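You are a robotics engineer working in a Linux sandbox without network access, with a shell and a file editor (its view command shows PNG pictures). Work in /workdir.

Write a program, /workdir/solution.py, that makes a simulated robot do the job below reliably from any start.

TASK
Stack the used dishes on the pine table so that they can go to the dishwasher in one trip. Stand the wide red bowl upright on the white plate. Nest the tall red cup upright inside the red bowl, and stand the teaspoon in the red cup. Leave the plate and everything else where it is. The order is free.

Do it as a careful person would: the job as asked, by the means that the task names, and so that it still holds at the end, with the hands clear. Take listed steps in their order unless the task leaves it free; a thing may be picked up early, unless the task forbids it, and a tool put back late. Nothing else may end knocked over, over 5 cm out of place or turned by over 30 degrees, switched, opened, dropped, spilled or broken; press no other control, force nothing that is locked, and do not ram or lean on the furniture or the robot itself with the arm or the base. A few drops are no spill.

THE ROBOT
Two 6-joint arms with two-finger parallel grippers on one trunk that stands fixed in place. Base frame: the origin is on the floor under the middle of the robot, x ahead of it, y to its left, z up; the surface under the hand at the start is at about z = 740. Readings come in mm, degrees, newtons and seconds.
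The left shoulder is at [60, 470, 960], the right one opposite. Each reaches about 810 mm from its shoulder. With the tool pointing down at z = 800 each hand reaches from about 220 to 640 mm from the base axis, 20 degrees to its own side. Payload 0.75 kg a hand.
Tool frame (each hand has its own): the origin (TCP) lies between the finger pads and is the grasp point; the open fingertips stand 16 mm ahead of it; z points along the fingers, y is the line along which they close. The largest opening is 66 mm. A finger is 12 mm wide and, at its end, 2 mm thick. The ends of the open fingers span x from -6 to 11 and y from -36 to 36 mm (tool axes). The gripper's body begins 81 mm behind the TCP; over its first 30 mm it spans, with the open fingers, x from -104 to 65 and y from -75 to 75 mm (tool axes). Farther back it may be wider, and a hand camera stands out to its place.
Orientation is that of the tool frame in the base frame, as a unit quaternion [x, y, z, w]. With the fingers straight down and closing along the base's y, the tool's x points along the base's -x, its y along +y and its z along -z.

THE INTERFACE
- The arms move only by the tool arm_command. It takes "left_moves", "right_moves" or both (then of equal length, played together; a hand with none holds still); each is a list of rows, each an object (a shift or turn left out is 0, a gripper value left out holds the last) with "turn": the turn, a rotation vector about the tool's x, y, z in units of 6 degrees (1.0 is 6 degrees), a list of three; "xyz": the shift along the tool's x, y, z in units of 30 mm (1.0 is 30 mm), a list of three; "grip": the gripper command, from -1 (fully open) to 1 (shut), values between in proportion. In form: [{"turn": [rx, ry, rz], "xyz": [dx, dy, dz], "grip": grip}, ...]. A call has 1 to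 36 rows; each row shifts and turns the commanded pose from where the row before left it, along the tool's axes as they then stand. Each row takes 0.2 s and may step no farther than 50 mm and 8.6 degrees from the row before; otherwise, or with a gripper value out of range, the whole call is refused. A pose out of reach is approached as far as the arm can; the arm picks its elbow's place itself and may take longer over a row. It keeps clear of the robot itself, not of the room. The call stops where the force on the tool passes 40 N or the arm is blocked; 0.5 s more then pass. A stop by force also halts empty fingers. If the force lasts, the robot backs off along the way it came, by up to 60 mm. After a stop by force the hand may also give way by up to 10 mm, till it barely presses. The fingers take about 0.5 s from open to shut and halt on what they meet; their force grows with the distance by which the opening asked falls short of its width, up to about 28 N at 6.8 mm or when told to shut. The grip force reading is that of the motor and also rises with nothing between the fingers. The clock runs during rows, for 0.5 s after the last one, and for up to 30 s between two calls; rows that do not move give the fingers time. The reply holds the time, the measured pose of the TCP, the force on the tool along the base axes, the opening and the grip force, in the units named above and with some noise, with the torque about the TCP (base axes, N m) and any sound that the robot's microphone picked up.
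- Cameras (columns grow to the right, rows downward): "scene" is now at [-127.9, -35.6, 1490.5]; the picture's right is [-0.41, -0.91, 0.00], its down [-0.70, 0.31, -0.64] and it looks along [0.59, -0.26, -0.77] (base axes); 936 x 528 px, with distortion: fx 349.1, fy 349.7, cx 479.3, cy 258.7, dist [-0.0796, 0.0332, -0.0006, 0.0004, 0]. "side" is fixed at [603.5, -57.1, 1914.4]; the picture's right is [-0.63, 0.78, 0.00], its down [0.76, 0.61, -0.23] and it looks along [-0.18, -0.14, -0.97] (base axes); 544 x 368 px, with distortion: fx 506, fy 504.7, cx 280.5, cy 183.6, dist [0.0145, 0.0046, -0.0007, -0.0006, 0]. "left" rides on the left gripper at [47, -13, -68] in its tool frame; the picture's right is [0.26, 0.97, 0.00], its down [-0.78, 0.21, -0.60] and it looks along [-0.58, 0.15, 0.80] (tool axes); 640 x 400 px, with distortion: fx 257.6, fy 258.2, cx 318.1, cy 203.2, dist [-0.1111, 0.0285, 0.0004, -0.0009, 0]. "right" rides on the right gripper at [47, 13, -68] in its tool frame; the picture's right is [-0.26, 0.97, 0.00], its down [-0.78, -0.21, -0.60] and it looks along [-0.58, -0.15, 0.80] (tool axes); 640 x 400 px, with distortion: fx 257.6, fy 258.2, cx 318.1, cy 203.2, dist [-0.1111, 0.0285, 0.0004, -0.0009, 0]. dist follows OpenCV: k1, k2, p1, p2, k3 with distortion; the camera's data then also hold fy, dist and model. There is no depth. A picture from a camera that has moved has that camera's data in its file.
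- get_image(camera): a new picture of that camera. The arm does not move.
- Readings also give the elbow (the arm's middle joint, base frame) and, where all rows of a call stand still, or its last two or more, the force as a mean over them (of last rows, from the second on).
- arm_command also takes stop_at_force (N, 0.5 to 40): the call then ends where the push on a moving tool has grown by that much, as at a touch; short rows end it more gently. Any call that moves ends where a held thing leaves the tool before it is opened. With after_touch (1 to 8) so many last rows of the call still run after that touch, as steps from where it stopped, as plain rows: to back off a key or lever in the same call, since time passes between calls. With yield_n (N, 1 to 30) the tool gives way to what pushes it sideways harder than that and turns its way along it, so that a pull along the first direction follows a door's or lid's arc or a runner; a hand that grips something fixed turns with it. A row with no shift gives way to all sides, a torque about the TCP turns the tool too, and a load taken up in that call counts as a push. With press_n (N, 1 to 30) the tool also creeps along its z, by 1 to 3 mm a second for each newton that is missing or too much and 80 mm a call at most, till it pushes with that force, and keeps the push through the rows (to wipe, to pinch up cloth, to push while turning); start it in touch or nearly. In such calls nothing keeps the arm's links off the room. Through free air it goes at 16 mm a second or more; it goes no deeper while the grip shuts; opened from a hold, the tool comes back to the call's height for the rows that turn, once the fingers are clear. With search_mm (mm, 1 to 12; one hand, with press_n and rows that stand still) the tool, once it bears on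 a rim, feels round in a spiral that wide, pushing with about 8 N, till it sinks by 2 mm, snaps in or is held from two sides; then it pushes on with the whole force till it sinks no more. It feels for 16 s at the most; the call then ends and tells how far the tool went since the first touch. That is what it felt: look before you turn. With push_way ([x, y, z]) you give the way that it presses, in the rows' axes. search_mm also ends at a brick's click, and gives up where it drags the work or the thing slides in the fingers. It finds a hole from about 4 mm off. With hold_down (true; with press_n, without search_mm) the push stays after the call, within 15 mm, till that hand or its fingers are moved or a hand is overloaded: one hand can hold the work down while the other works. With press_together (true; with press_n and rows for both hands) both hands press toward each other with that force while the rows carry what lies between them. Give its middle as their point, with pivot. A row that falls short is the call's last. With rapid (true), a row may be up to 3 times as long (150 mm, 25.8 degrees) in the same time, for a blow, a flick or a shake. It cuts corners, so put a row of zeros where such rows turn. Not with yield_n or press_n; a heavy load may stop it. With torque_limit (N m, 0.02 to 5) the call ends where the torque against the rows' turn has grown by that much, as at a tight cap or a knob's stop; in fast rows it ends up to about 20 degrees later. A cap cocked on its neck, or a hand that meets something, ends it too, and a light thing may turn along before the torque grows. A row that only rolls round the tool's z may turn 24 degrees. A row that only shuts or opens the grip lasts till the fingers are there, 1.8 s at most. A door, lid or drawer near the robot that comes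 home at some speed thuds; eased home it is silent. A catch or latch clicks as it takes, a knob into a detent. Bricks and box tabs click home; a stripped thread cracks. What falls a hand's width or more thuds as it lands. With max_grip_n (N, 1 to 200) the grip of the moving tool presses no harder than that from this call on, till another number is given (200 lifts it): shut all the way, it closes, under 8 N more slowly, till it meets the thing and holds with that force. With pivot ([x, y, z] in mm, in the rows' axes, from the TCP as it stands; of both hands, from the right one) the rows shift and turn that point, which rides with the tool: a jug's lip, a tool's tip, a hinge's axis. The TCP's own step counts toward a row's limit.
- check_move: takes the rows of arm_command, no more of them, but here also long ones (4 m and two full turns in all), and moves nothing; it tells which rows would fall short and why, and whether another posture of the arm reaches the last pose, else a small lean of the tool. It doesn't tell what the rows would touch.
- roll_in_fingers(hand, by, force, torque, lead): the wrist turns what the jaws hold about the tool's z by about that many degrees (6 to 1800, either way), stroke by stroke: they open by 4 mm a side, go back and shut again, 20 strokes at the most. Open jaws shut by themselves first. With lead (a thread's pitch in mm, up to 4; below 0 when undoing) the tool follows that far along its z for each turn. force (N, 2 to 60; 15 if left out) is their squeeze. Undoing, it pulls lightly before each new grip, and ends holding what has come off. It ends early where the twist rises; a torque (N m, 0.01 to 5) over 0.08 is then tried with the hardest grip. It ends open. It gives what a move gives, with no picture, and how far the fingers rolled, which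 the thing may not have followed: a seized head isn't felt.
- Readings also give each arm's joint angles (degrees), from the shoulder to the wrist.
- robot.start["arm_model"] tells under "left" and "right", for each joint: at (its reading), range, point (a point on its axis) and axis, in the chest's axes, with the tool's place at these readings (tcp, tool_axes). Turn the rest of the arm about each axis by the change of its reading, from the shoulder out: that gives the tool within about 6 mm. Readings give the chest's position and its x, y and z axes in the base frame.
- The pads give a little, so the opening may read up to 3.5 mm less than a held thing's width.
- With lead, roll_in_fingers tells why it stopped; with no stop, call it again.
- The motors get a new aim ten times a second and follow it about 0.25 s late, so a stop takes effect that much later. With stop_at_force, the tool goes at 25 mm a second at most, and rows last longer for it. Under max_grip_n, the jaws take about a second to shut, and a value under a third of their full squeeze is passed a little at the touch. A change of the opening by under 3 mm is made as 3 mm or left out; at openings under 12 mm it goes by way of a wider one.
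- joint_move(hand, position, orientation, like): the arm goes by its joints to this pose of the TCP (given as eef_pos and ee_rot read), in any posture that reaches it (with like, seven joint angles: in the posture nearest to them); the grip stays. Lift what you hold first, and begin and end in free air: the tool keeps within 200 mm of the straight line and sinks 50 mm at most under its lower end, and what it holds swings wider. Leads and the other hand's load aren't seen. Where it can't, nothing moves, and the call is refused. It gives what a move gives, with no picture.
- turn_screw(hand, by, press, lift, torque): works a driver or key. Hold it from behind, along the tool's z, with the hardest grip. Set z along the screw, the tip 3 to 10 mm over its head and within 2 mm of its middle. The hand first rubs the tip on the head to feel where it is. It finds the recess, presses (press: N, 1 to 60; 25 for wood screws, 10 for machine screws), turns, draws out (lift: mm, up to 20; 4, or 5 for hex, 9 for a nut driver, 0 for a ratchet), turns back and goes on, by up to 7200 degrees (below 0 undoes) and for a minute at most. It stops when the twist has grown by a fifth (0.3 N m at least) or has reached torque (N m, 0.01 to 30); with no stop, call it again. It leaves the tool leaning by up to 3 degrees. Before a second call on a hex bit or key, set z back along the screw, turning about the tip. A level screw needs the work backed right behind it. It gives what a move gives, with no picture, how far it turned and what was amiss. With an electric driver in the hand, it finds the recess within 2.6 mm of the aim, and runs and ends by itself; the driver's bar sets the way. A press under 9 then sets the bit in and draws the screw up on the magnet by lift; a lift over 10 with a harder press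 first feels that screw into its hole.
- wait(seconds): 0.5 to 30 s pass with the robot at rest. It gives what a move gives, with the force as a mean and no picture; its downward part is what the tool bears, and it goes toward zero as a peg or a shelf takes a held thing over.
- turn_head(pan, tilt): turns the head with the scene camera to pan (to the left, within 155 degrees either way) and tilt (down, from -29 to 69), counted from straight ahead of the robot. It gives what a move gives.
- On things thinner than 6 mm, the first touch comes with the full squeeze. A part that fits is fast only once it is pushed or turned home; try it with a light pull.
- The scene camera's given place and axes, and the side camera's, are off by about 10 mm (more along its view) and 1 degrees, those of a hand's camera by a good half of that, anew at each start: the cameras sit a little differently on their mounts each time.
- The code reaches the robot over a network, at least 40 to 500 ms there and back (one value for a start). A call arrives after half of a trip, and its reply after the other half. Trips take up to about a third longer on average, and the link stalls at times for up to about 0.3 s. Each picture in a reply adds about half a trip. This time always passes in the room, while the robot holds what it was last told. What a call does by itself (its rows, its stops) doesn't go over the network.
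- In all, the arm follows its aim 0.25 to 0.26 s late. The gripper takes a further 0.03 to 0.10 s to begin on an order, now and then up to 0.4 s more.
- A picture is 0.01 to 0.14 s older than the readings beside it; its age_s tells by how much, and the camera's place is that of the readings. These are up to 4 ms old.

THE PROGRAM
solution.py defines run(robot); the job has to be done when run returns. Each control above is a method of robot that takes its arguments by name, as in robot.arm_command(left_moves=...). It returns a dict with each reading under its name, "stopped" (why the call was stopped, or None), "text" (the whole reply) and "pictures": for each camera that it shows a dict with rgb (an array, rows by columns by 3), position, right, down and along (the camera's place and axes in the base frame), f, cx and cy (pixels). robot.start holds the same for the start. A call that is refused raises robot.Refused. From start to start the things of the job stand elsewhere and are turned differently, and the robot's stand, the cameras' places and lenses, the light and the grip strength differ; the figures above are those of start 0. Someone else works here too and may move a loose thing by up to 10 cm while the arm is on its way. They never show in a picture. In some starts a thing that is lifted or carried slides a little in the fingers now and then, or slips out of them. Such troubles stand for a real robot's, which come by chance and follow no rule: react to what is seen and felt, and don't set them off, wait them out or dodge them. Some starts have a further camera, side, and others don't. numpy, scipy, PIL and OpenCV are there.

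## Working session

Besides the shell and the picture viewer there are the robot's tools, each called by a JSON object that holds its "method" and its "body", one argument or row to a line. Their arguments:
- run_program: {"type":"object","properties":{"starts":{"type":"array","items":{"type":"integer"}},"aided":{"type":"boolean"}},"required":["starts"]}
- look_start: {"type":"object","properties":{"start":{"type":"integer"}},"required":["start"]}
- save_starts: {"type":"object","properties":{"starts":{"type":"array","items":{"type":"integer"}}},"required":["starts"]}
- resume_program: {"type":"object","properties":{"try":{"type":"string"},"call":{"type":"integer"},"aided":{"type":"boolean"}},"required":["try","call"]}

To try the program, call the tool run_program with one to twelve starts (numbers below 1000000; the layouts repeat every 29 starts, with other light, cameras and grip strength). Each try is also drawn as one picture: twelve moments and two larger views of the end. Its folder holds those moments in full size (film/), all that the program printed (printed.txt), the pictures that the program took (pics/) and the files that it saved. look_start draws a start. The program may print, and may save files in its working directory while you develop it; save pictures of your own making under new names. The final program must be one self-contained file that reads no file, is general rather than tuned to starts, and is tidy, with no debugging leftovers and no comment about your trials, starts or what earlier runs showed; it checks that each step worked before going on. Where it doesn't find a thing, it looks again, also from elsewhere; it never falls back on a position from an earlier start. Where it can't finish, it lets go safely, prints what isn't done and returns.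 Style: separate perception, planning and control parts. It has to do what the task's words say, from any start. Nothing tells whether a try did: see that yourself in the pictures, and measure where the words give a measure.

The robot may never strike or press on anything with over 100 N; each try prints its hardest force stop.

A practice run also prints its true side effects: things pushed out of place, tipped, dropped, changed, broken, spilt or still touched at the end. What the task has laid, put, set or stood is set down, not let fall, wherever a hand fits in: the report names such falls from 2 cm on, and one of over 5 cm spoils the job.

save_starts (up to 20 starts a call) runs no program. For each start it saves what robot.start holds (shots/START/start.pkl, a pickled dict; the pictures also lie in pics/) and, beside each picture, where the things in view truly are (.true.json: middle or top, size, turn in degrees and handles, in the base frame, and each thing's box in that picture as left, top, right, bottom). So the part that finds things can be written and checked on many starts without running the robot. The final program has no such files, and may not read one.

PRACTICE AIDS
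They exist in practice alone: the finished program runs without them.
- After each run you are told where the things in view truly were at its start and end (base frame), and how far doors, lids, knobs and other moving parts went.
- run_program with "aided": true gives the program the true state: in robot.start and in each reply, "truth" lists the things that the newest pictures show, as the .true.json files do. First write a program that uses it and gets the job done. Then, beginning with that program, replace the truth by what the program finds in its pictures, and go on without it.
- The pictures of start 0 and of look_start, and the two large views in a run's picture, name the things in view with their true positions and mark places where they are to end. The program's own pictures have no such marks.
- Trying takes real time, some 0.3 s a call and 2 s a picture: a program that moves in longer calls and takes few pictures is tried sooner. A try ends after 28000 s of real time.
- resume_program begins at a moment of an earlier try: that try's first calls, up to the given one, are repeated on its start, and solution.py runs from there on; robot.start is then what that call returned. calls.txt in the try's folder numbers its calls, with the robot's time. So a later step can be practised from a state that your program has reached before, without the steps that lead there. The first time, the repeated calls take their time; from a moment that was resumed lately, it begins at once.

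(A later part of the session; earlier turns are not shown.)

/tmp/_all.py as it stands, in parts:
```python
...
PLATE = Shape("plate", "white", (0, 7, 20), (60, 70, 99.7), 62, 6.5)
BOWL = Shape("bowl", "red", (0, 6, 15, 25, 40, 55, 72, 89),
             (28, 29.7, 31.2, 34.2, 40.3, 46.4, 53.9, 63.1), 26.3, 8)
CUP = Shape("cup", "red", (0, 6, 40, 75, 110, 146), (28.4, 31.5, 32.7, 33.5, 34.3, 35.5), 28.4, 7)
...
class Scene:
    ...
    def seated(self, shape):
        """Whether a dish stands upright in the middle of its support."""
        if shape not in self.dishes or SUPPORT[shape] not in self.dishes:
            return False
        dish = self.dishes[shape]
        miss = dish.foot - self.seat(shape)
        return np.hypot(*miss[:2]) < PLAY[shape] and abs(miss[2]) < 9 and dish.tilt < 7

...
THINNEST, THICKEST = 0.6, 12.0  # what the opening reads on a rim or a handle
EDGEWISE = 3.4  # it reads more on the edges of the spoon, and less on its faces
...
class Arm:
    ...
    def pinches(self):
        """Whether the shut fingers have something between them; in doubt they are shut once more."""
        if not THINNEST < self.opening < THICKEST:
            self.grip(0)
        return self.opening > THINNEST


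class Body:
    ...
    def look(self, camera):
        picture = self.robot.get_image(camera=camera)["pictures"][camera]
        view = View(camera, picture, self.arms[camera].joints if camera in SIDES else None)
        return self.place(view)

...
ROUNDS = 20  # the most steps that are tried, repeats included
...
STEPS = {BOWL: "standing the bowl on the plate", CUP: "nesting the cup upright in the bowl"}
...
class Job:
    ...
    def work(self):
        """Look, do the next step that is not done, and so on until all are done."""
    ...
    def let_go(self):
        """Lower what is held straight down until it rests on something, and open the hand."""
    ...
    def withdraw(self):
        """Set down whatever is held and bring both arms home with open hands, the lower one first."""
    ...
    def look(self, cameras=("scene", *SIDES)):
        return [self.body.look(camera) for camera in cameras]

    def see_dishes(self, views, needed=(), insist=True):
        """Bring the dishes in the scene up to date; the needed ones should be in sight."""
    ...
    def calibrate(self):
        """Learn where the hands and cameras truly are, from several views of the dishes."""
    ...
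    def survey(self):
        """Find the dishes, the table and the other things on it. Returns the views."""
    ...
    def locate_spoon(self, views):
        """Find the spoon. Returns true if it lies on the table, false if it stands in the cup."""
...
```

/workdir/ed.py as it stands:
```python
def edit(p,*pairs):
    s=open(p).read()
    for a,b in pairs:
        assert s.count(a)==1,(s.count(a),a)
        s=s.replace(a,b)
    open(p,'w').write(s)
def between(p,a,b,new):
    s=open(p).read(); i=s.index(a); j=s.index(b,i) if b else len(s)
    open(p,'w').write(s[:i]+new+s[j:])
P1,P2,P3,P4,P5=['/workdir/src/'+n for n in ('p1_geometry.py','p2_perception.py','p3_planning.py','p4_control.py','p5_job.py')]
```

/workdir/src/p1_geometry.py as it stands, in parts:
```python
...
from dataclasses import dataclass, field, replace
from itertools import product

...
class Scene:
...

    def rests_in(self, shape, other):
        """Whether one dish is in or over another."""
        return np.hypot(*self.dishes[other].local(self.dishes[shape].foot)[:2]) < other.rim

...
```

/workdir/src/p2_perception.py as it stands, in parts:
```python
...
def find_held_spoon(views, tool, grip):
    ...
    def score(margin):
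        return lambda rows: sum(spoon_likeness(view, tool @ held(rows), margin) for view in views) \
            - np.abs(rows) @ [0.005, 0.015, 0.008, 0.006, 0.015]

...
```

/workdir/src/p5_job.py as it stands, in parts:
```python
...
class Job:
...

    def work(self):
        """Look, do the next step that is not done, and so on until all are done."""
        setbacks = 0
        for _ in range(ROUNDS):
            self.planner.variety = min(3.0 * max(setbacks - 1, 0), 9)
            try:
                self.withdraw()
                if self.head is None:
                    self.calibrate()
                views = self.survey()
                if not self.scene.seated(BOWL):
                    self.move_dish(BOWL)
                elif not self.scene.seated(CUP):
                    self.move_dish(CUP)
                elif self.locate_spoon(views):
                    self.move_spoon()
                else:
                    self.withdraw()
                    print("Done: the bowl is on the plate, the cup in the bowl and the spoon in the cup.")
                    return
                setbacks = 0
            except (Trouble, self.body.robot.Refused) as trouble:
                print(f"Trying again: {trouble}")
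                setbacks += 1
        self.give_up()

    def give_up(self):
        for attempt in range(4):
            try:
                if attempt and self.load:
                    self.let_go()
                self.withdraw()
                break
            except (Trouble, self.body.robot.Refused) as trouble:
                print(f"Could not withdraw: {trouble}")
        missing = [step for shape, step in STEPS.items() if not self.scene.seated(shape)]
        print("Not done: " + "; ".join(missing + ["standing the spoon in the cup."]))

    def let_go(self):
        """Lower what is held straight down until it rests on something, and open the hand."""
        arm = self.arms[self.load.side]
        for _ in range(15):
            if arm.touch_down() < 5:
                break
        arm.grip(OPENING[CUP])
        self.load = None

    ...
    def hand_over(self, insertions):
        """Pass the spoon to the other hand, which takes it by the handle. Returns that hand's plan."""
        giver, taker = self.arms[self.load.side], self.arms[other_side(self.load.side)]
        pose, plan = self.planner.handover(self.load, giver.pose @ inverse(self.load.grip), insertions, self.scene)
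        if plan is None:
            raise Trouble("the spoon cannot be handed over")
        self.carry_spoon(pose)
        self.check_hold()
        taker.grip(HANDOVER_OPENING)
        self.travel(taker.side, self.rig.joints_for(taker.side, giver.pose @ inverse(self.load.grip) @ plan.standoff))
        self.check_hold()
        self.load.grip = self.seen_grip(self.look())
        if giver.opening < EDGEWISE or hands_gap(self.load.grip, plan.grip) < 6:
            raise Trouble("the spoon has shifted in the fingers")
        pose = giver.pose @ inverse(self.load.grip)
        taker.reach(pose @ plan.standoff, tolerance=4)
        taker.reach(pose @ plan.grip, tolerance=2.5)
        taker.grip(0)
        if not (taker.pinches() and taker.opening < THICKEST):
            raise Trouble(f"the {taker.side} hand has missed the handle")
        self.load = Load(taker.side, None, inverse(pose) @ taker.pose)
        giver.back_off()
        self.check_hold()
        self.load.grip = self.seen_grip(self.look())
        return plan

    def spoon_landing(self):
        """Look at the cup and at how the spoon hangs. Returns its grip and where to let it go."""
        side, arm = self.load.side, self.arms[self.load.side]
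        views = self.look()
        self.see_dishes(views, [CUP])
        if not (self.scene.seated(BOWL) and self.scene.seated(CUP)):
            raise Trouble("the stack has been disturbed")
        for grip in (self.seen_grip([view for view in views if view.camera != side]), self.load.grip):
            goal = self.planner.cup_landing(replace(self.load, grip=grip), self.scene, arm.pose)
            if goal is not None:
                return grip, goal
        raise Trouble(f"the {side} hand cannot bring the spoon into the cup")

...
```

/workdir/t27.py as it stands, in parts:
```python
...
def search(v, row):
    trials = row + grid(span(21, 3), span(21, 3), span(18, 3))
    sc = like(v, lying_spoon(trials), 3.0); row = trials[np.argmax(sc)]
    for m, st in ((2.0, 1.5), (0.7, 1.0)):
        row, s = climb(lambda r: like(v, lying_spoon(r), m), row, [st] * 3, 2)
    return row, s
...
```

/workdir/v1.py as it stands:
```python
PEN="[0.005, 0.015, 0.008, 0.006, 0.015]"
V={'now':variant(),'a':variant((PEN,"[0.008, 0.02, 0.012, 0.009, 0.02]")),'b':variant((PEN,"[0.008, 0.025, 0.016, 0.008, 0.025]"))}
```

```bash
cd /workdir && cat src/dev.py && cat lib.py && cat ed.py && cat brief.sh && ls runs | tail -40 && cat src/x6.py
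```

```text
# ---------------- development wrapper (not part of the final program) ----------------
import pickle, sys, traceback, time as _time
_run = run
def run(robot):
    np.set_printoptions(suppress=True, precision=1, linewidth=220)
    out = open('out.txt', 'w'); G = globals(); LOG = []; state = {}
    real_print = print
    def log(*a): real_print(f"[{state['body'].readings['t']:6.1f}]" if 'body' in state else '', *a, file=out, flush=True)
    G['log'] = log
    G['print'] = lambda *a: (real_print(*a), log('PRINT', *a))
    def wrap(owner, name, after=None, before=None):
        f = getattr(owner, name) if not isinstance(owner, dict) else owner[name]
        def g(*a, **k):
            if before: before(*a, **k)
            r = f(*a, **k)
            if after: after(r, *a, **k)
            return r
        if isinstance(owner, dict): owner[name] = g
        else: setattr(owner, name, g)
    wrap(Body, '__init__', after=lambda r, s, *a: state.update(body=s))
    def look(self, camera):
        r = self.robot.get_image(camera=camera); picture = r['pictures'][camera]
        view = View(camera, picture, self.arms[camera].joints if camera in SIDES else None); self.place(view)
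        view.n = len(LOG); state['truth'] = r.get('truth')
        pic = {k: v for k, v in picture.items() if k != 'rgb'}
        LOG.append(dict(cam=camera, pic=pic, png=cv2.imencode('.png', np.asarray(picture['rgb'])[:, :, ::-1])[1], q={s: a.joints for s, a in self.arms.items()}, w={s: a.opening for s, a in self.arms.items()},
                        truth=r.get('truth'), state=self.rig.state.copy(), info=self.rig.information.copy(), t=self.readings['t']))
        return view
    Body.look = look
    def fitted(r, rig, views, dishes, *a, **k):
        tr = {t['name'].split()[-1]: t for t in state.get('truth') or []}
        txt = ''
        for d, c in zip(*r):
            txt += f" | {d.shape.name} {d.foot} t{d.tilt:.1f} {c[0]:.0f}/{c[1]:.0f}"
            if d.shape.name in tr: t = tr[d.shape.name]; txt += f" err{d.pose[:3, 3] + d.pose[:3, 2] * d.shape.height / 2 - t['centre']} T{t.get('tilt')}"
        log('   fit', [(v.camera[0] + str(v.n)) for v in views], 'L' if rig.state is not state.get('old') else '-', txt); state['old'] = rig.state
        for v in views: LOG[v.n].update(pose=v.pose, dishes=[(d.shape.name, d.pose) for d in r[0]], guess=[(d.shape.name, d.pose, d.doubt) for d in dishes])
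    wrap(Rig, 'fit', after=fitted)
    def moved(r, arm, way, pace):
        aim = arm.body.rig.hand_pose(arm.side, arm.command - arm.trim); m = inverse(aim) @ arm.pose
        log(f"      {arm.side[0]} pace{pace:.0f} at", arm.pose[:3, 3], 'off', arm.pose[:3, 3] - aim[:3, 3], f"{np.linalg.norm(rotvec_of(m)):.1f}deg", 'F', arm.reading('contact_force'), 'w', arm.opening)
    wrap(Arm, 'follow', after=moved)
    wrap(Arm, 'grip', after=lambda r, arm, w, **k: log(f"   {arm.side} grip {w} ->", arm.opening, arm.reading('grip_force'), arm.pose[:3, 3], 'F', arm.reading('contact_force')))
    def spoon_txt(pose):
        t = [t for t in state.get('truth') or [] if t['name'] == 'teaspoon']
        c = carry(pose, np.array([[70, 0, 7.]]))[0]
        return f"{c} yaw {np.degrees(np.arctan2(pose[1, 0], pose[0, 0])):.0f} z {carry(pose, spoon_points())[:, 2].min():.0f}" + (f" err{c - t[0]['centre']} T{t[0]['yaw'], t[0]['tilt'], t[0]['foot_top_z']}" if t else '')
    def mark(views, pose):
        for v in views: LOG[v.n].update(spoon=pose, pose=v.pose)
    def found(r, views, *a):
        if r[0] is not None and sys._getframe(2).f_code.co_name not in ('find_spoon', '<genexpr>', '<listcomp>'): log('   spoon', [(v.camera[0] + str(v.n)) for v in views], f'{r[1]:.2f}', spoon_txt(r[0])); mark(views, r[0])
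    wrap(G, 'find_spoon', after=found); wrap(G, 'refine_spoon', after=found)
    def heldf(r, views, tool, grip, *a):
        log('   held', [(v.camera[0] + str(v.n)) for v in views], f'{r[1]:.2f}', spoon_txt(tool @ inverse(r[0])), 'change', rotvec_of(grip @ inverse(r[0])), 'hold', carry(r[0], PINCH[None])[0]); mark(views, tool @ inverse(r[0]))
        for v in views: LOG[v.n].update(tool=tool, grip=grip)
    wrap(G, 'find_held_spoon', after=heldf)
    wrap(G, 'floor_cover', after=lambda r, v, cup: log('   within', [v.camera[0] + str(v.n)], r and round(r, 2), f'off axis {angle_between(v.eye - cup.foot - 146 * Z, Z):.0f}'))
    wrap(Arm, 'touch_down', after=lambda r, arm: log('   touch', arm.pose[:3, 3], arm.reading('contact_force'), 'tips', carry(arm.pose, finger_points(arm.opening))[:, 2].min().round(1)))
    wrap(Trouble, '__init__', before=lambda s, *a: log('TROUBLE', *a))
    for name in [n for n in vars(Job) if callable(vars(Job)[n]) and not n.startswith('_') and n not in ('look', 'travel', 'see_dishes', 'check_hold', 'take_hold', 'holds', 'part_hands', 'seen_grip')]:
        wrap(Job, name, before=lambda s, *a, name=name, **k: log(name, *[getattr(x, 'name', x) for x in a if isinstance(x, (str, Shape, int, float))]))
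    if 'dev_hooks' in G: G['dev_hooks'](wrap, log, LOG, state)
    t0 = _time.time()
    try: _run(robot)
    except Exception: log(traceback.format_exc()); real_print('CRASH', traceback.format_exc()[-900:])
    finally:
        log('real time', round(_time.time() - t0), 'pictures', len(LOG))
        pickle.dump(dict(log=LOG, model=robot.start['arm_model'], chest=robot.start['chest position']), open('log.pkl', 'wb'))
import sys,pickle,json,time,glob,os
from mont import mont
_src=''.join(open(f).read() for f in sorted(glob.glob('/workdir/src/p[1-9]_*.py')))
open('/tmp/_all.py','w').write(_src)
exec(compile(_src,'/tmp/_all.py','exec'))
np.set_printoptions(suppress=True,precision=1,linewidth=220)
NM={'side plate':PLATE,'red bowl':BOWL,'red cup':CUP}
def start(n): return pickle.load(open(f'/workdir/shots/{n}/start.pkl','rb'))
def truth(n):
    th={}
    for f in glob.glob(f'/workdir/shots/{n}/pics/*.true.json'):
        for t in json.load(open(f))['things']: th[t['name']]=t
    return th
def readT(r,side):
    T=np.eye(4); T[:3,:3]=Rotation.from_quat(r[side+'_ee_rot']).as_matrix(); T[:3,3]=r[side+'_eef_pos']; return T
def bgr(v): return np.ascontiguousarray(v.image[:,:,::-1].astype(np.uint8))
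def dots(im,px,col=(0,255,0),s=1,r=1):
    for p in np.reshape(px,(-1,2)):
        if np.all(np.abs(p)<5000): cv2.circle(im,(int((p[0]+.5)*s*16-8),int((p[1]+.5)*s*16-8)),int(r*16),col,-1,cv2.LINE_AA,4)
SH={s.name:s for s in (PLATE,BOWL,CUP)}
def rundir(n): return sorted(glob.glob(f'/workdir/runs/{int(n):03d}_*'))[0] if str(n).isdigit() else glob.glob(f'/workdir/runs/{n}*')[0]
class Run:
    def __init__(s,n):
        s.dir=rundir(n); d=pickle.load(open(s.dir+'/log.pkl','rb')); s.log=d['log']; s.kin={k:Kinematics(d['model'][k],np.array(d['chest'])) for k in SIDES}
    def rig(s,i):
        r=Rig(s.kin); r.state=s.log[i]['state'].copy(); r.information=s.log[i]['info'].copy(); return r
    def view(s,i):
        l=s.log[i]; v=View(l['cam'],dict(l['pic'],rgb=cv2.imdecode(l['png'],1)[:,:,::-1]),l['q'].get(l['cam'])); s.body(i).place(v); v.n=i; return v
    def body(s,i):
        import types
        b=Body.__new__(Body); b.rig=s.rig(i); l=s.log[i]
        b.arms={k:types.SimpleNamespace(joints=l['q'][k],opening=l['w'][k],pose=b.rig.hand_pose(k,l['q'][k])) for k in SIDES}; return b
    def groups(s,word='fit'):
        import re
        for line in open(s.dir+'/out.txt'):
            m=re.search(r'   '+word+r" (\[.*?\])",line)
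            if m: yield [int(x[1:]) for x in eval(m.group(1))],line
    def truth(s,i): return {t['name'].split()[-1]:t for t in s.log[i]['truth'] or []}
    def draw(s,i,sc=1,over=True):
        l=s.log[i]; v=s.view(i); im=cv2.resize(bgr(v),None,fx=sc,fy=sc,interpolation=cv2.INTER_CUBIC)
        if 'pose' in l and over:
            v.pose=l['pose']
            for n,T in l.get('dishes',[]):
                d=Dish(SH[n],T); dots(im,v.project(carry(T,outline(d.shape,d.local(v.eye))[0][::2])),(0,255,0) if n!='cup' else (255,255,0),sc,.8)
            if l.get('spoon') is not None: dots(im,v.project(carry(l['spoon'],spoon_points())),(255,0,255),sc,.7)
        return im
    def show(s,idx,cols=3,sc=1,out='/workdir/v/a.png',over=True):
        ims=[]
        for i in idx:
            im=s.draw(i,sc,over)
            if s.log[i]['cam']=='scene': im=im[int(40*sc):int(440*sc),int(150*sc):int(790*sc)]
            ims.append(im)
        mont(ims,cols,1,out,[f"{i} {s.log[i]['cam']} t{s.log[i]['t']:.0f}" for i in idx])
def crop(r,i,point,half,sc,over=True):
    im=r.draw(i,sc,over); v=r.view(i); c=((v.project(np.array(point,float))+.5)*sc).astype(int); h=int(half*sc)
    im=cv2.copyMakeBorder(im,2000,2000,2000,2000,cv2.BORDER_CONSTANT); c=np.clip(c,-1000,3500)+2000
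    return im[c[1]-h:c[1]+h,c[0]-h:c[0]+h].copy()
def crops(r,idx,point,half=70,sc=3,cols=3,over=True):
    mont([crop(r,i,point,half,sc,over) for i in idx],cols,1,'/workdir/v/a.png',[f"{i} {r.log[i]['cam']}" for i in idx])
def edit(p,*pairs):
    s=open(p).read()
    for a,b in pairs:
        assert s.count(a)==1,(s.count(a),a)
        s=s.replace(a,b)
    open(p,'w').write(s)
def between(p,a,b,new):
    s=open(p).read(); i=s.index(a); j=s.index(b,i) if b else len(s)
    open(p,'w').write(s[:i]+new+s[j:])
P1,P2,P3,P4,P5=['/workdir/src/'+n for n in ('p1_geometry.py','p2_perception.py','p3_planning.py','p4_control.py','p5_job.py')]
#!/bin/bash
# ./brief.sh RUN : compact log
for d in runs/$1*; do echo "== $d"; grep -E "TROUBLE|PRINT|grip 0|touch|held|spoon \[|within|move_|real time|Error|put_aside" $d/out.txt | grep -v "PRINT Trying" | cut -c1-${2:-190}; done
028_start107
028_start109
028_start13
028_start26
028_start61
028_start7
028_start71
028_start74
029_start13
030_start108
030_start16
030_start22
030_start23
031_start71
032_start114
032_start115
032_start117
032_start118
032_start119
032_start120
032_start121
032_start122
032_start123
032_start124
032_start125
032_start126
033_start119
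034_start119
035_start127
035_start128
035_start129
035_start130
035_start131
035_start132
035_start133
035_start134
035_start135
035_start136
035_start137
035_start138

ROUNDS = 12
```

```bash
cd /workdir && cat runs/035_start133/out.txt | cut -c1-200 | tail -80
```

```text
[ 128.9]       l pace10 at [320.2  63.  770.1] off [-2.7  3.4  0.1] 0.5deg F [-8.3, 12.3, 4.8] w 40.0
[ 129.7]       l pace10 at [322.6  58.8 770.5] off [-0.3 -0.9  0.5] 0.2deg F [-7.6, 14.0, 4.2] w 40.0
[ 129.7]    spoon ['l49'] 0.01 [308.4  59.4 747. ] yaw -140 z 742 err[-30.6  70.4   0. ] T(-123.0, 13, [737.0, 758.0])
[ 129.7] TROUBLE the spoon has moved
[ 129.7] PRINT Trying again: the spoon has moved
[ 129.7] withdraw
[ 134.5]       l pace36 at [ 319.8  442.7 1086.1] off [ 1.6 -0.2 -2.4] 0.4deg F [10.7, -0.5, 4.9] w 40.0
[ 135.4]    left grip 66.0 -> 65.9 0.0 [ 319.5  443.2 1086.2] F [8.0, 1.4, 1.8]
[ 135.4] survey
[ 135.4] other_views
[ 135.4]    fit ['s50', 'l51', 'r52'] L  | plate [ 327.3 -189.8  740. ] t0.1 138/146 err[3.3 6.2 0. ] T0 | bowl [ 328.3 -194.5  746.5] t0.5 248/322 err[2.7 6.5 0. ] T0 | cup [ 328.2 -194.1  766.8] t1.
[ 135.4] locate_spoon
[ 135.4] other_views
[ 135.4]    spoon ['s50', 'l51', 'r52'] 0.91 [341.   -4.7 747. ] yaw -121 z 742 err[2.  6.3 0. ] T(-123.0, 13, [737.0, 758.0])
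[ 135.4] move_spoon
[ 135.4] take_spoon
[ 143.6]       l pace36 at [340.5   2.5 803.7] off [-2.1  4.5  1. ] 0.8deg F [-10.6, 15.2, 2.6] w 65.9
[ 143.6]    spoon ['l53'] 0.48 [341.2  -4.9 747. ] yaw -120 z 742 err[2.2 6.1 0. ] T(-123.0, 13, [737.0, 758.0])
[ 143.6]    spoon ['l53'] 0.33 [351.   13.3 747. ] yaw 61 z 742 err[12.  24.3  0. ] T(-123.0, 13, [737.0, 758.0])
[ 144.8]    left grip 40 -> 40.0 0.0 [341.3   1.4 804.3] F [-5.7, 9.3, 4.3]
[ 146.2]       l pace10 at [342.   -0.6 773.8] off [-0.8  1.6  2. ] 0.6deg F [-2.8, 6.2, 4.0] w 40.0
[ 146.2]    spoon ['l54'] 0.41 [338.   -6.4 747. ] yaw -122 z 742 err[-1.   4.6  0. ] T(-123.0, 13, [737.0, 758.0])
[ 147.3]    left grip 26.0 -> 25.9 0.0 [343.1  -2.  774. ] F [1.5, -1.7, 4.0]
[ 148.2]       l pace10 at [340.1  -0.7 766. ] off [0.4 3.1 0.2] 0.4deg F [-8.7, 12.4, 4.1] w 25.9
[ 149.1]       l pace10 at [339.4  -3.2 765.5] off [-0.3  0.5 -0.3] 0.4deg F [-9.5, 15.2, 3.8] w 25.9
[ 151.3]    touch [339.5  -4.  760.1] [-1.4, 3.4, 10.1] tips 742.3
[ 152.2]       l pace4 at [339.3  -3.8 760.1] off [-0.4 -0.  -2.3] 0.2deg F [-4.4, 8.7, 3.4] w 26.3
[ 153.2]    left grip 0 -> 5.2 21.9 [339.   -3.5 760. ] F [-1.4, 2.4, 3.5]
[ 154.8]       l pace10 at [334.9   2.1 781.8] off [ -4.1   5.7 -23.2] 2.1deg F [4.6, -5.0, -7.2] w 5.2
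[ 154.8] hand_over
[ 154.8] carry_spoon
[ 164.3]       l pace20 at [335.4  12.4 846.2] off [-2.2 -0.2 -2.9] 0.9deg F [5.1, -4.7, 0.6] w 5.2
[ 165.3]    right grip 40.0 -> 40.0 0.1 [ 325.7 -426.9 1091. ] F [5.7, -2.7, 5.6]
[ 169.1]       r pace36 at [261.3 -19.3 949.8] off [ 3.  -1.2 13.5] 1.3deg F [0.9, 1.6, 6.7] w 40.0
[ 169.1]    held ['s55', 'l56', 'r57'] 0.73 [337.   14.2 842.7] yaw -6 z 782 err[ 8.  14.2  5.7] T(-1.0, 67, [775.0, 900.0]) change [-0.   9.5  5. ] hold [65.  -0.5  0.9]
[ 171.8]       r pace10 at [281.9  -5.3 962.2] off [-0.9 -2.4  9.4] 1.2deg F [-5.0, -14.8, -2.6] w 40.0
[ 172.5]       r pace10 at [282.8  -3.2 955.1] off [ 0.1 -0.3  2.2] 0.1deg F [-6.8, -15.5, -2.8] w 40.0
[ 174.7]       r pace10 at [304.6  14.3 887.7] off [-0.9 -0.9  0.7] 0.4deg F [-6.5, -14.4, 1.7] w 40.0
[ 175.7]    right grip 0 -> 1.9 21.7 [304.7  13.  884.6] F [-7.8, -18.0, -0.3]
[ 176.6]    left grip 40.0 -> 40.3 0.0 [337.6  14.9 844.4] F [2.4, -1.3, 1.4]
[ 177.6]       l pace10 at [339.9  23.4 841.3] off [ -2.1   0.4 -10.8] 1.0deg F [7.6, -7.8, -3.3] w 40.3
[ 178.4]       l pace10 at [340.4  24.7 842.9] off [-1.5  1.6 -9.2] 1.0deg F [11.0, -10.8, -7.2] w 40.3
[ 179.1]       l pace10 at [340.3  24.7 848. ] off [-1.7  1.7 -4.1] 0.8deg F [6.0, -5.9, -7.6] w 40.3
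[ 180.3]       l pace20 at [364.7  63.6 889.1] off [ 1.2 -0.1 -1.5] 0.2deg F [12.6, -10.6, -5.6] w 40.3
[ 180.3]    held ['s58', 'l59', 'r60'] 0.69 [335.5  11.4 842.6] yaw -11 z 781 err[1.5 6.4 4.6] T(-16.0, 72, [771.0, 906.0]) change [0. 3. 0.] hold [22.6  1.3  2.3]
[ 180.3] watch
[ 187.0]       l pace36 at [ 226.8  135.6 1113.8] off [ 1.6  1.1 -4.1] 1.3deg F [6.7, -10.3, 6.0] w 40.3
[ 187.8] stand_spoon
[ 187.8] carry_spoon
[ 198.7]       r pace20 at [ 332.5 -198.1 1063.2] off [-0.4 -0.2 -2.2] 0.3deg F [10.5, 14.9, 4.4] w 1.9
[ 198.7] spoon_landing
[ 198.7]    fit ['s61', 'l62', 'r63'] L  | plate [ 327.7 -189.1  740.1] t0.0 132/143 err[3.7 6.9 0.1] T0 | bowl [ 329.5 -194.3  746.1] t0.4 195/221 err[ 3.8  6.7 -0.4] T0 | cup [ 327.9 -193.2  766.8] 
[ 198.7]    held ['s61', 'l62'] 0.47 [ 326.5 -194.7 1010.7] yaw 91 z 941 err[ 3.5 10.3  5.7] T(105.0, 93, [934.0, 1076.0]) change [ 0.3  0.  -2. ] hold [22.6  1.3  2.8]
[ 201.0]       r pace10 at [ 341.3 -205.  1061.6] off [-0.4  0.5 -2.7] 0.4deg F [9.9, 14.5, 5.2] w 1.9
[ 204.5]       r pace10 at [ 340.4 -203.2  933.3] off [ 1.1 -0.2  9.9] 1.5deg F [1.2, 0.6, 6.9] w 1.9
[ 205.3]       r pace10 at [ 339.7 -203.3  924.2] off [ 0.5 -0.3  0.8] 0.3deg F [-4.2, -5.5, 0.6] w 1.9
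[ 206.9]       r pace4 at [ 340.7 -201.9  906.8] off [1.4 1.1 3.4] 0.3deg F [1.4, 1.4, 5.6] w 1.9
[ 207.7]       r pace10 at [ 339.  -202.8  903.8] off [-0.2  0.2  0.4] 0.3deg F [1.6, 1.0, 5.5] w 1.9
[ 209.0]    right grip 16.0 -> 15.9 0.1 [ 339.  -202.8  903.8] F [-0.6, -3.0, -0.5]
[ 210.0]       r pace10 at [ 337.3 -205.2  904.9] off [ -1.7  -2.5 -10.9] 1.0deg F [-2.0, -4.1, -6.4] w 15.9
[ 210.8]       r pace10 at [ 337.2 -204.4  908.4] off [-1.8 -1.7 -7.4] 1.3deg F [1.2, 0.4, -8.5] w 15.9
[ 211.6]       r pace10 at [ 338.7 -203.1  914.5] off [-0.3 -0.3 -1.3] 0.5deg F [2.7, 3.7, -5.9] w 15.9
[ 213.1]       r pace10 at [ 339.3 -203.2  962.3] off [ 0.3 -0.4 -1.5] 0.3deg F [0.5, 0.3, -8.5] w 15.9
[ 213.1] withdraw
[ 217.5]       r pace36 at [ 328.5 -425.8 1093.8] off [ 1.5 -1.3 -1. ] 0.7deg F [9.8, 0.4, 2.3] w 15.9
[ 219.5]    right grip 66.0 -> 65.9 0.0 [ 328.2 -426.2 1094.3] F [2.3, -1.8, 3.0]
[ 222.1]       l pace36 at [ 314.3  441.5 1088.2] off [-3.8 -1.4 -0.5] 0.3deg F [-9.4, -1.1, -8.1] w 40.3
[ 223.3]    left grip 66.0 -> 65.9 0.0 [ 314.3  442.4 1088.3] F [-8.3, -2.6, -7.4]
[ 223.3] survey
[ 223.3] other_views
[ 223.3]    fit ['s64', 'l65', 'r66'] L  | plate [ 327.4 -189.8  740. ] t0.1 134/145 err[3.4 6.2 0. ] T0 | bowl [ 328.4 -194.5  746.6] t0.5 260/322 err[2.8 6.4 0.1] T0 | cup [ 328.3 -194.   766.8] t1.
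[ 223.3] locate_spoon
[ 223.3] spoon_stands
[ 226.8]       r pace36 at [ 308.1 -189.6 1002.2] off [-0.3 -4.2  8.6] 0.9deg F [-7.7, -9.2, -3.5] w 65.9
[ 226.8]    fit ['s67', 'r68'] L  | plate [ 327.7 -189.5  740.1] t0.0 121/125 err[3.7 6.5 0.1] T0 | bowl [ 328.6 -194.5  746.8] t0.7 182/216 err[3.1 6.7 0.3] T0 | cup [ 329.4 -194.2  766.7] t0.7 214/2
[ 229.7]       r pace36 at [ 327.4 -427.4 1094.9] off [ 0.4 -2.9  0.1] 0.5deg F [12.1, -0.8, 4.3] w 65.9
[ 229.7]    within ['r68'] 0.27 off axis 6
[ 229.7] withdraw
[ 229.7] PRINT Done: the bowl is on the plate, the cup in the bowl and the spoon in the cup.
[ 229.7] real time 427 pictures 69
```

```bash
cd /workdir && cat > t51.py <<'E'
import glob,re
rows=[]
for d in sorted(glob.glob('runs/0[23][0-9]_*')):
    try: L=open(d+'/out.txt').read().splitlines()
    except: continue
    mode=None; out=[]
    for l in L:
        for k in ('take_spoon','hand_over','take_dish','withdraw'):
            if re.search(r'\] '+k,l): mode=k
        m=re.search(r'grip 0 -> ([\d.-]+)',l)
        if m and mode=='hand_over': out.append(m.group(1))
    if out: rows.append((d[5:],out))
print(' | '.join(f"{a}:{','.join(b)}" for a,b in rows))
E
python3 t51.py
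```

```text
027_start108:1.6 | 028_start100:1.7 | 028_start102:1.6 | 028_start104:2.1 | 028_start105:1.4 | 028_start107:1.5 | 028_start109:1.5 | 028_start13:0.0,0.0,1.6,0.0,0.0,0.0,0.0,1.9 | 028_start26:1.9 | 028_start61:1.6 | 028_start7:1.8 | 028_start74:2.0 | 031_start71:1.8 | 032_start114:1.6 | 032_start115:1.6 | 032_start117:1.2 | 032_start118:1.6 | 032_start119:0.0,0.0,0.0 | 032_start120:1.4 | 032_start121:1.4 | 032_start122:1.7 | 032_start123:2.1 | 032_start124:1.8 | 032_start125:1.5 | 032_start126:1.9 | 034_start119:1.8 | 035_start127:1.4 | 035_start128:1.4 | 035_start129:1.9 | 035_start130:1.6 | 035_start131:1.6 | 035_start132:8.1 | 035_start133:1.9 | 035_start134:1.8 | 035_start135:1.5 | 035_start136:1.6 | 035_start137:1.4 | 035_start138:2.0
```

```bash
cd /workdir && cp -r src src_bak_035 && python3 - <<'E'
from ed import *
edit(P2,("[0.005, 0.015, 0.008, 0.006, 0.015]","[0.008, 0.02, 0.012, 0.009, 0.02]"))
edit(P5,("if not (taker.pinches() and taker.opening < THICKEST):","if not (taker.pinches() and taker.opening < EDGEWISE):"))
between(P5,"    def work(self):","    def let_go(self):",'''    def work(self):
        """Look, do the next step that is not done, and so on until all are done."""
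        setbacks = 0
        for _ in range(ROUNDS):
            self.planner.variety = min(3.0 * max(setbacks - 1, 0), 9)
            try:
                self.withdraw()
                step = self.next_step()
                if step is None:
                    print("Done: the bowl is on the plate, the cup in the bowl and the spoon in the cup.")
                    return
                step()
                setbacks = 0
            except Exception as trouble:  # whatever it was, the next round begins by emptying the hands safely
                print(f"Trying again: {trouble}")
                setbacks += 1
        self.give_up()

    def next_step(self):
        """Look at the table and tell what is to be done next, if anything."""
        if self.head is None:
            self.calibrate()
        views = self.survey()
        for shape in (BOWL, CUP):
            if not self.scene.seated(shape):
                return partial(self.move_dish, shape)
        return self.move_spoon if self.locate_spoon(views) else None

    def give_up(self):
        """Empty the hands, take a last look and tell what is not done."""
        for attempt in range(4):
            try:
                if attempt and self.load:
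                    self.let_go()
                self.withdraw()
                self.see_dishes(self.look(), (PLATE, BOWL, CUP), insist=False)
                break
            except Exception as trouble:
                print(f"Could not withdraw: {trouble}")
        missing = [step for shape, step in STEPS.items() if not self.scene.seated(shape)]
        print("Not done: " + "; ".join(missing + ["standing the spoon in the cup."]))

''')
edit(P1,("from itertools import product","from functools import partial\nfrom itertools import product"))
E
awk 'length>120{print FILENAME":"FNR": "length}' src/p*.py | wc -l; python3 -m pyflakes --version 2>/dev/null; python3 -m flake8 --version 2>/dev/null; python3 -c "import black" 2>&1
```

```text
20
Traceback (most recent call last):
  File "<string>", line 1, in <module>
    import black
ModuleNotFoundError: No module named 'black'
```

```bash
cd /workdir && python3 - <<'E'
from ed import *
edit(P5,('''        views = self.survey()
        for shape in (BOWL, CUP):
            if not self.scene.seated(shape):
                return partial(self.move_dish, shape)
        return self.move_spoon if self.locate_spoon(views) else None
''','''        views = self.survey()
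        if not self.scene.unseated() and self.locate_spoon(views):
            return self.move_spoon
        return next((partial(self.move_dish, shape) for shape in self.scene.unseated()), None)
'''),
('''        missing = [step for shape, step in STEPS.items() if not self.scene.seated(shape)]
        print("Not done: " + "; ".join(missing + ["standing the spoon in the cup."]))
''','''        last = "making sure that the spoon stands in the cup." if self.spoon_let_go else "standing the spoon in the cup."
        print("Not done: " + "; ".join([STEPS[shape] for shape in self.scene.unseated()] + [last]))
'''),
("if not (self.scene.seated(BOWL) and self.scene.seated(CUP)):","if self.scene.unseated():"))
edit(P1,('''    def rests_in(self''','''    def unseated(self):
        """The dishes that are not yet in their places, the lower one first."""
        return [shape for shape in (BOWL, CUP) if not self.seated(shape)]

    def rests_in(self'''))
E
awk 'length>120{print FILENAME":"FNR": "$0}' src/p*.py; cat > unused.py <<'E'
import ast,glob,re
src=''.join(open(f).read() for f in sorted(glob.glob('/workdir/src/p[1-9]_*.py')))
t=ast.parse(src); names=set()
for n in ast.walk(t):
    if isinstance(n,(ast.FunctionDef,ast.ClassDef)): names.add(n.name)
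    if isinstance(n,ast.Name) and isinstance(n.ctx,ast.Store): names.add(n.id)
    if isinstance(n,ast.arg): names.add(n.arg)
    if isinstance(n,ast.Attribute) and isinstance(n.ctx,ast.Store): names.add(n.attr)
    if isinstance(n,ast.alias): names.add(n.name)
print([n for n in names if len(re.findall(r'\b'+re.escape(n)+r'\b',src))<2])
for f in ast.walk(t):
    if isinstance(f,ast.FunctionDef):
        st={n.id for n in ast.walk(f) if isinstance(n,ast.Name) and isinstance(n.ctx,ast.Store)}|{a.arg for a in f.args.args}
        ld={n.id for n in ast.walk(f) if isinstance(n,ast.Name) and isinstance(n.ctx,ast.Load)}
        u=st-ld-{'_','self'}
        if u: print(f.name,u)
E
python3 unused.py
```

```text
src/p2_perception.py:41:             "dark": ramp(light, 0.8, 0.6) * ramp(green, 0.5, 0.6) * ramp(blue, 0.45, 0.6) * ramp(g - np.maximum(r, b), 16, 8),
src/p2_perception.py:425:         if len(guesses) < 4 and all(angle_between(poses(row[None])[0, :3, 2], guess.pose[:3, 2]) > 40 for guess in guesses):
src/p2_perception.py:464:     return {shape: dish if held and shape is held.shape else replace(dish, pose=shift(dish.foot) @ upright_to(dish.pose[:3, 2]))
src/p2_perception.py:530:     (left, left_even), (right, right_even) = (ground(pixels + sign * width * across, sign * across, scale) for sign in (-1, 1))
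src/p2_perception.py:543:     """Poses of a spoon at rest, from the place of its middle and its heading; where it meets the plate, it lies on top."""
src/p2_perception.py:629:         return shift(PINCH) @ spin(rows[:, :2] @ [Y, across]) @ shift(rows[:, 2:] @ [along, across, Y] - PINCH) @ inverse(grip)
src/p3_planning.py:10: HOVER = {shape: support.height - SEAT[shape] + 25 for shape, support in SUPPORT.items()}  # over its seat, a dish is clear
src/p3_planning.py:38:     tool = shift(spoon_axis(hold)) @ turn(X, roll) @ turn(Y, 180 - lean) @ turn(Z, flip) @ shift([-PAD_X, 0, -FINGER[0, 0]])
src/p3_planning.py:54: FETCHING_GRIPS = np.concatenate([neck_grips(hold, span(45, 7.5), span(32, 8)) for hold in NECK + np.array([0, -16, -32, 16])])
src/p3_planning.py:273:         swing = np.degrees(np.arccos(np.clip((np.einsum("aij,bij->ab", starts[:, :3, :3], ends[:, :3, :3]) - 1) / 2, -1, 1)))
src/p3_planning.py:292:                 return Transfer(side, spins[a] @ grips[g], spins[a] @ standoffs[g], ends[b] @ inverse(spins[a]), sweep, score)
src/p3_planning.py:296:         """The best upright pose at one of the goals for a held dish that comes from lift above, with the tool near its aim."""
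src/p3_planning.py:332:         return goals.reshape(-1, 4, 4), np.where((merit > 0) & (falls < most_fall), np.minimum(merit, 20) + taste, -99).ravel()
src/p3_planning.py:348:         """The cost of carrying the spoon to each spot: by the length of the way, and by how near it comes to the stack."""
src/p3_planning.py:382:                 scores = self.vary(offered + comfort + merit + 0.3 * gap - 0.02 * self.swing(taker, goal @ grip, poses @ grip))
src/p3_planning.py:457:         return self._nearest(load, goals, np.where(merits > 0, 3000 + merits + 20 * np.tile(lowest, len(spots)), -99), start)
src/p5_job.py:61:         last = "making sure that the spoon stands in the cup." if self.spoon_let_go else "standing the spoon in the cup."
src/p5_job.py:104:             path = self.planner.travel(side, start, joints, self.scene, arm.opening, self.arms[other_side(side)].joints, load)
src/p5_job.py:132:         self.travel(side, self.planner.lookout(side, self.arms[side].joints, target, sweep, self.scene, self.head, [target, start]))
src/p5_job.py:169:                     self.travel(side, self.planner.new_viewpoint(side, middle, used, self.scene, self.arms[other_side(side)].joints))
src/p5_job.py:176:                 fitted, _ = self.rig.fit([overview, views[-1]], dishes, True, [np.zeros(3), self.rig.aim(views[-1], dishes)])
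['numpy', 'run', 'onto_plane']
```

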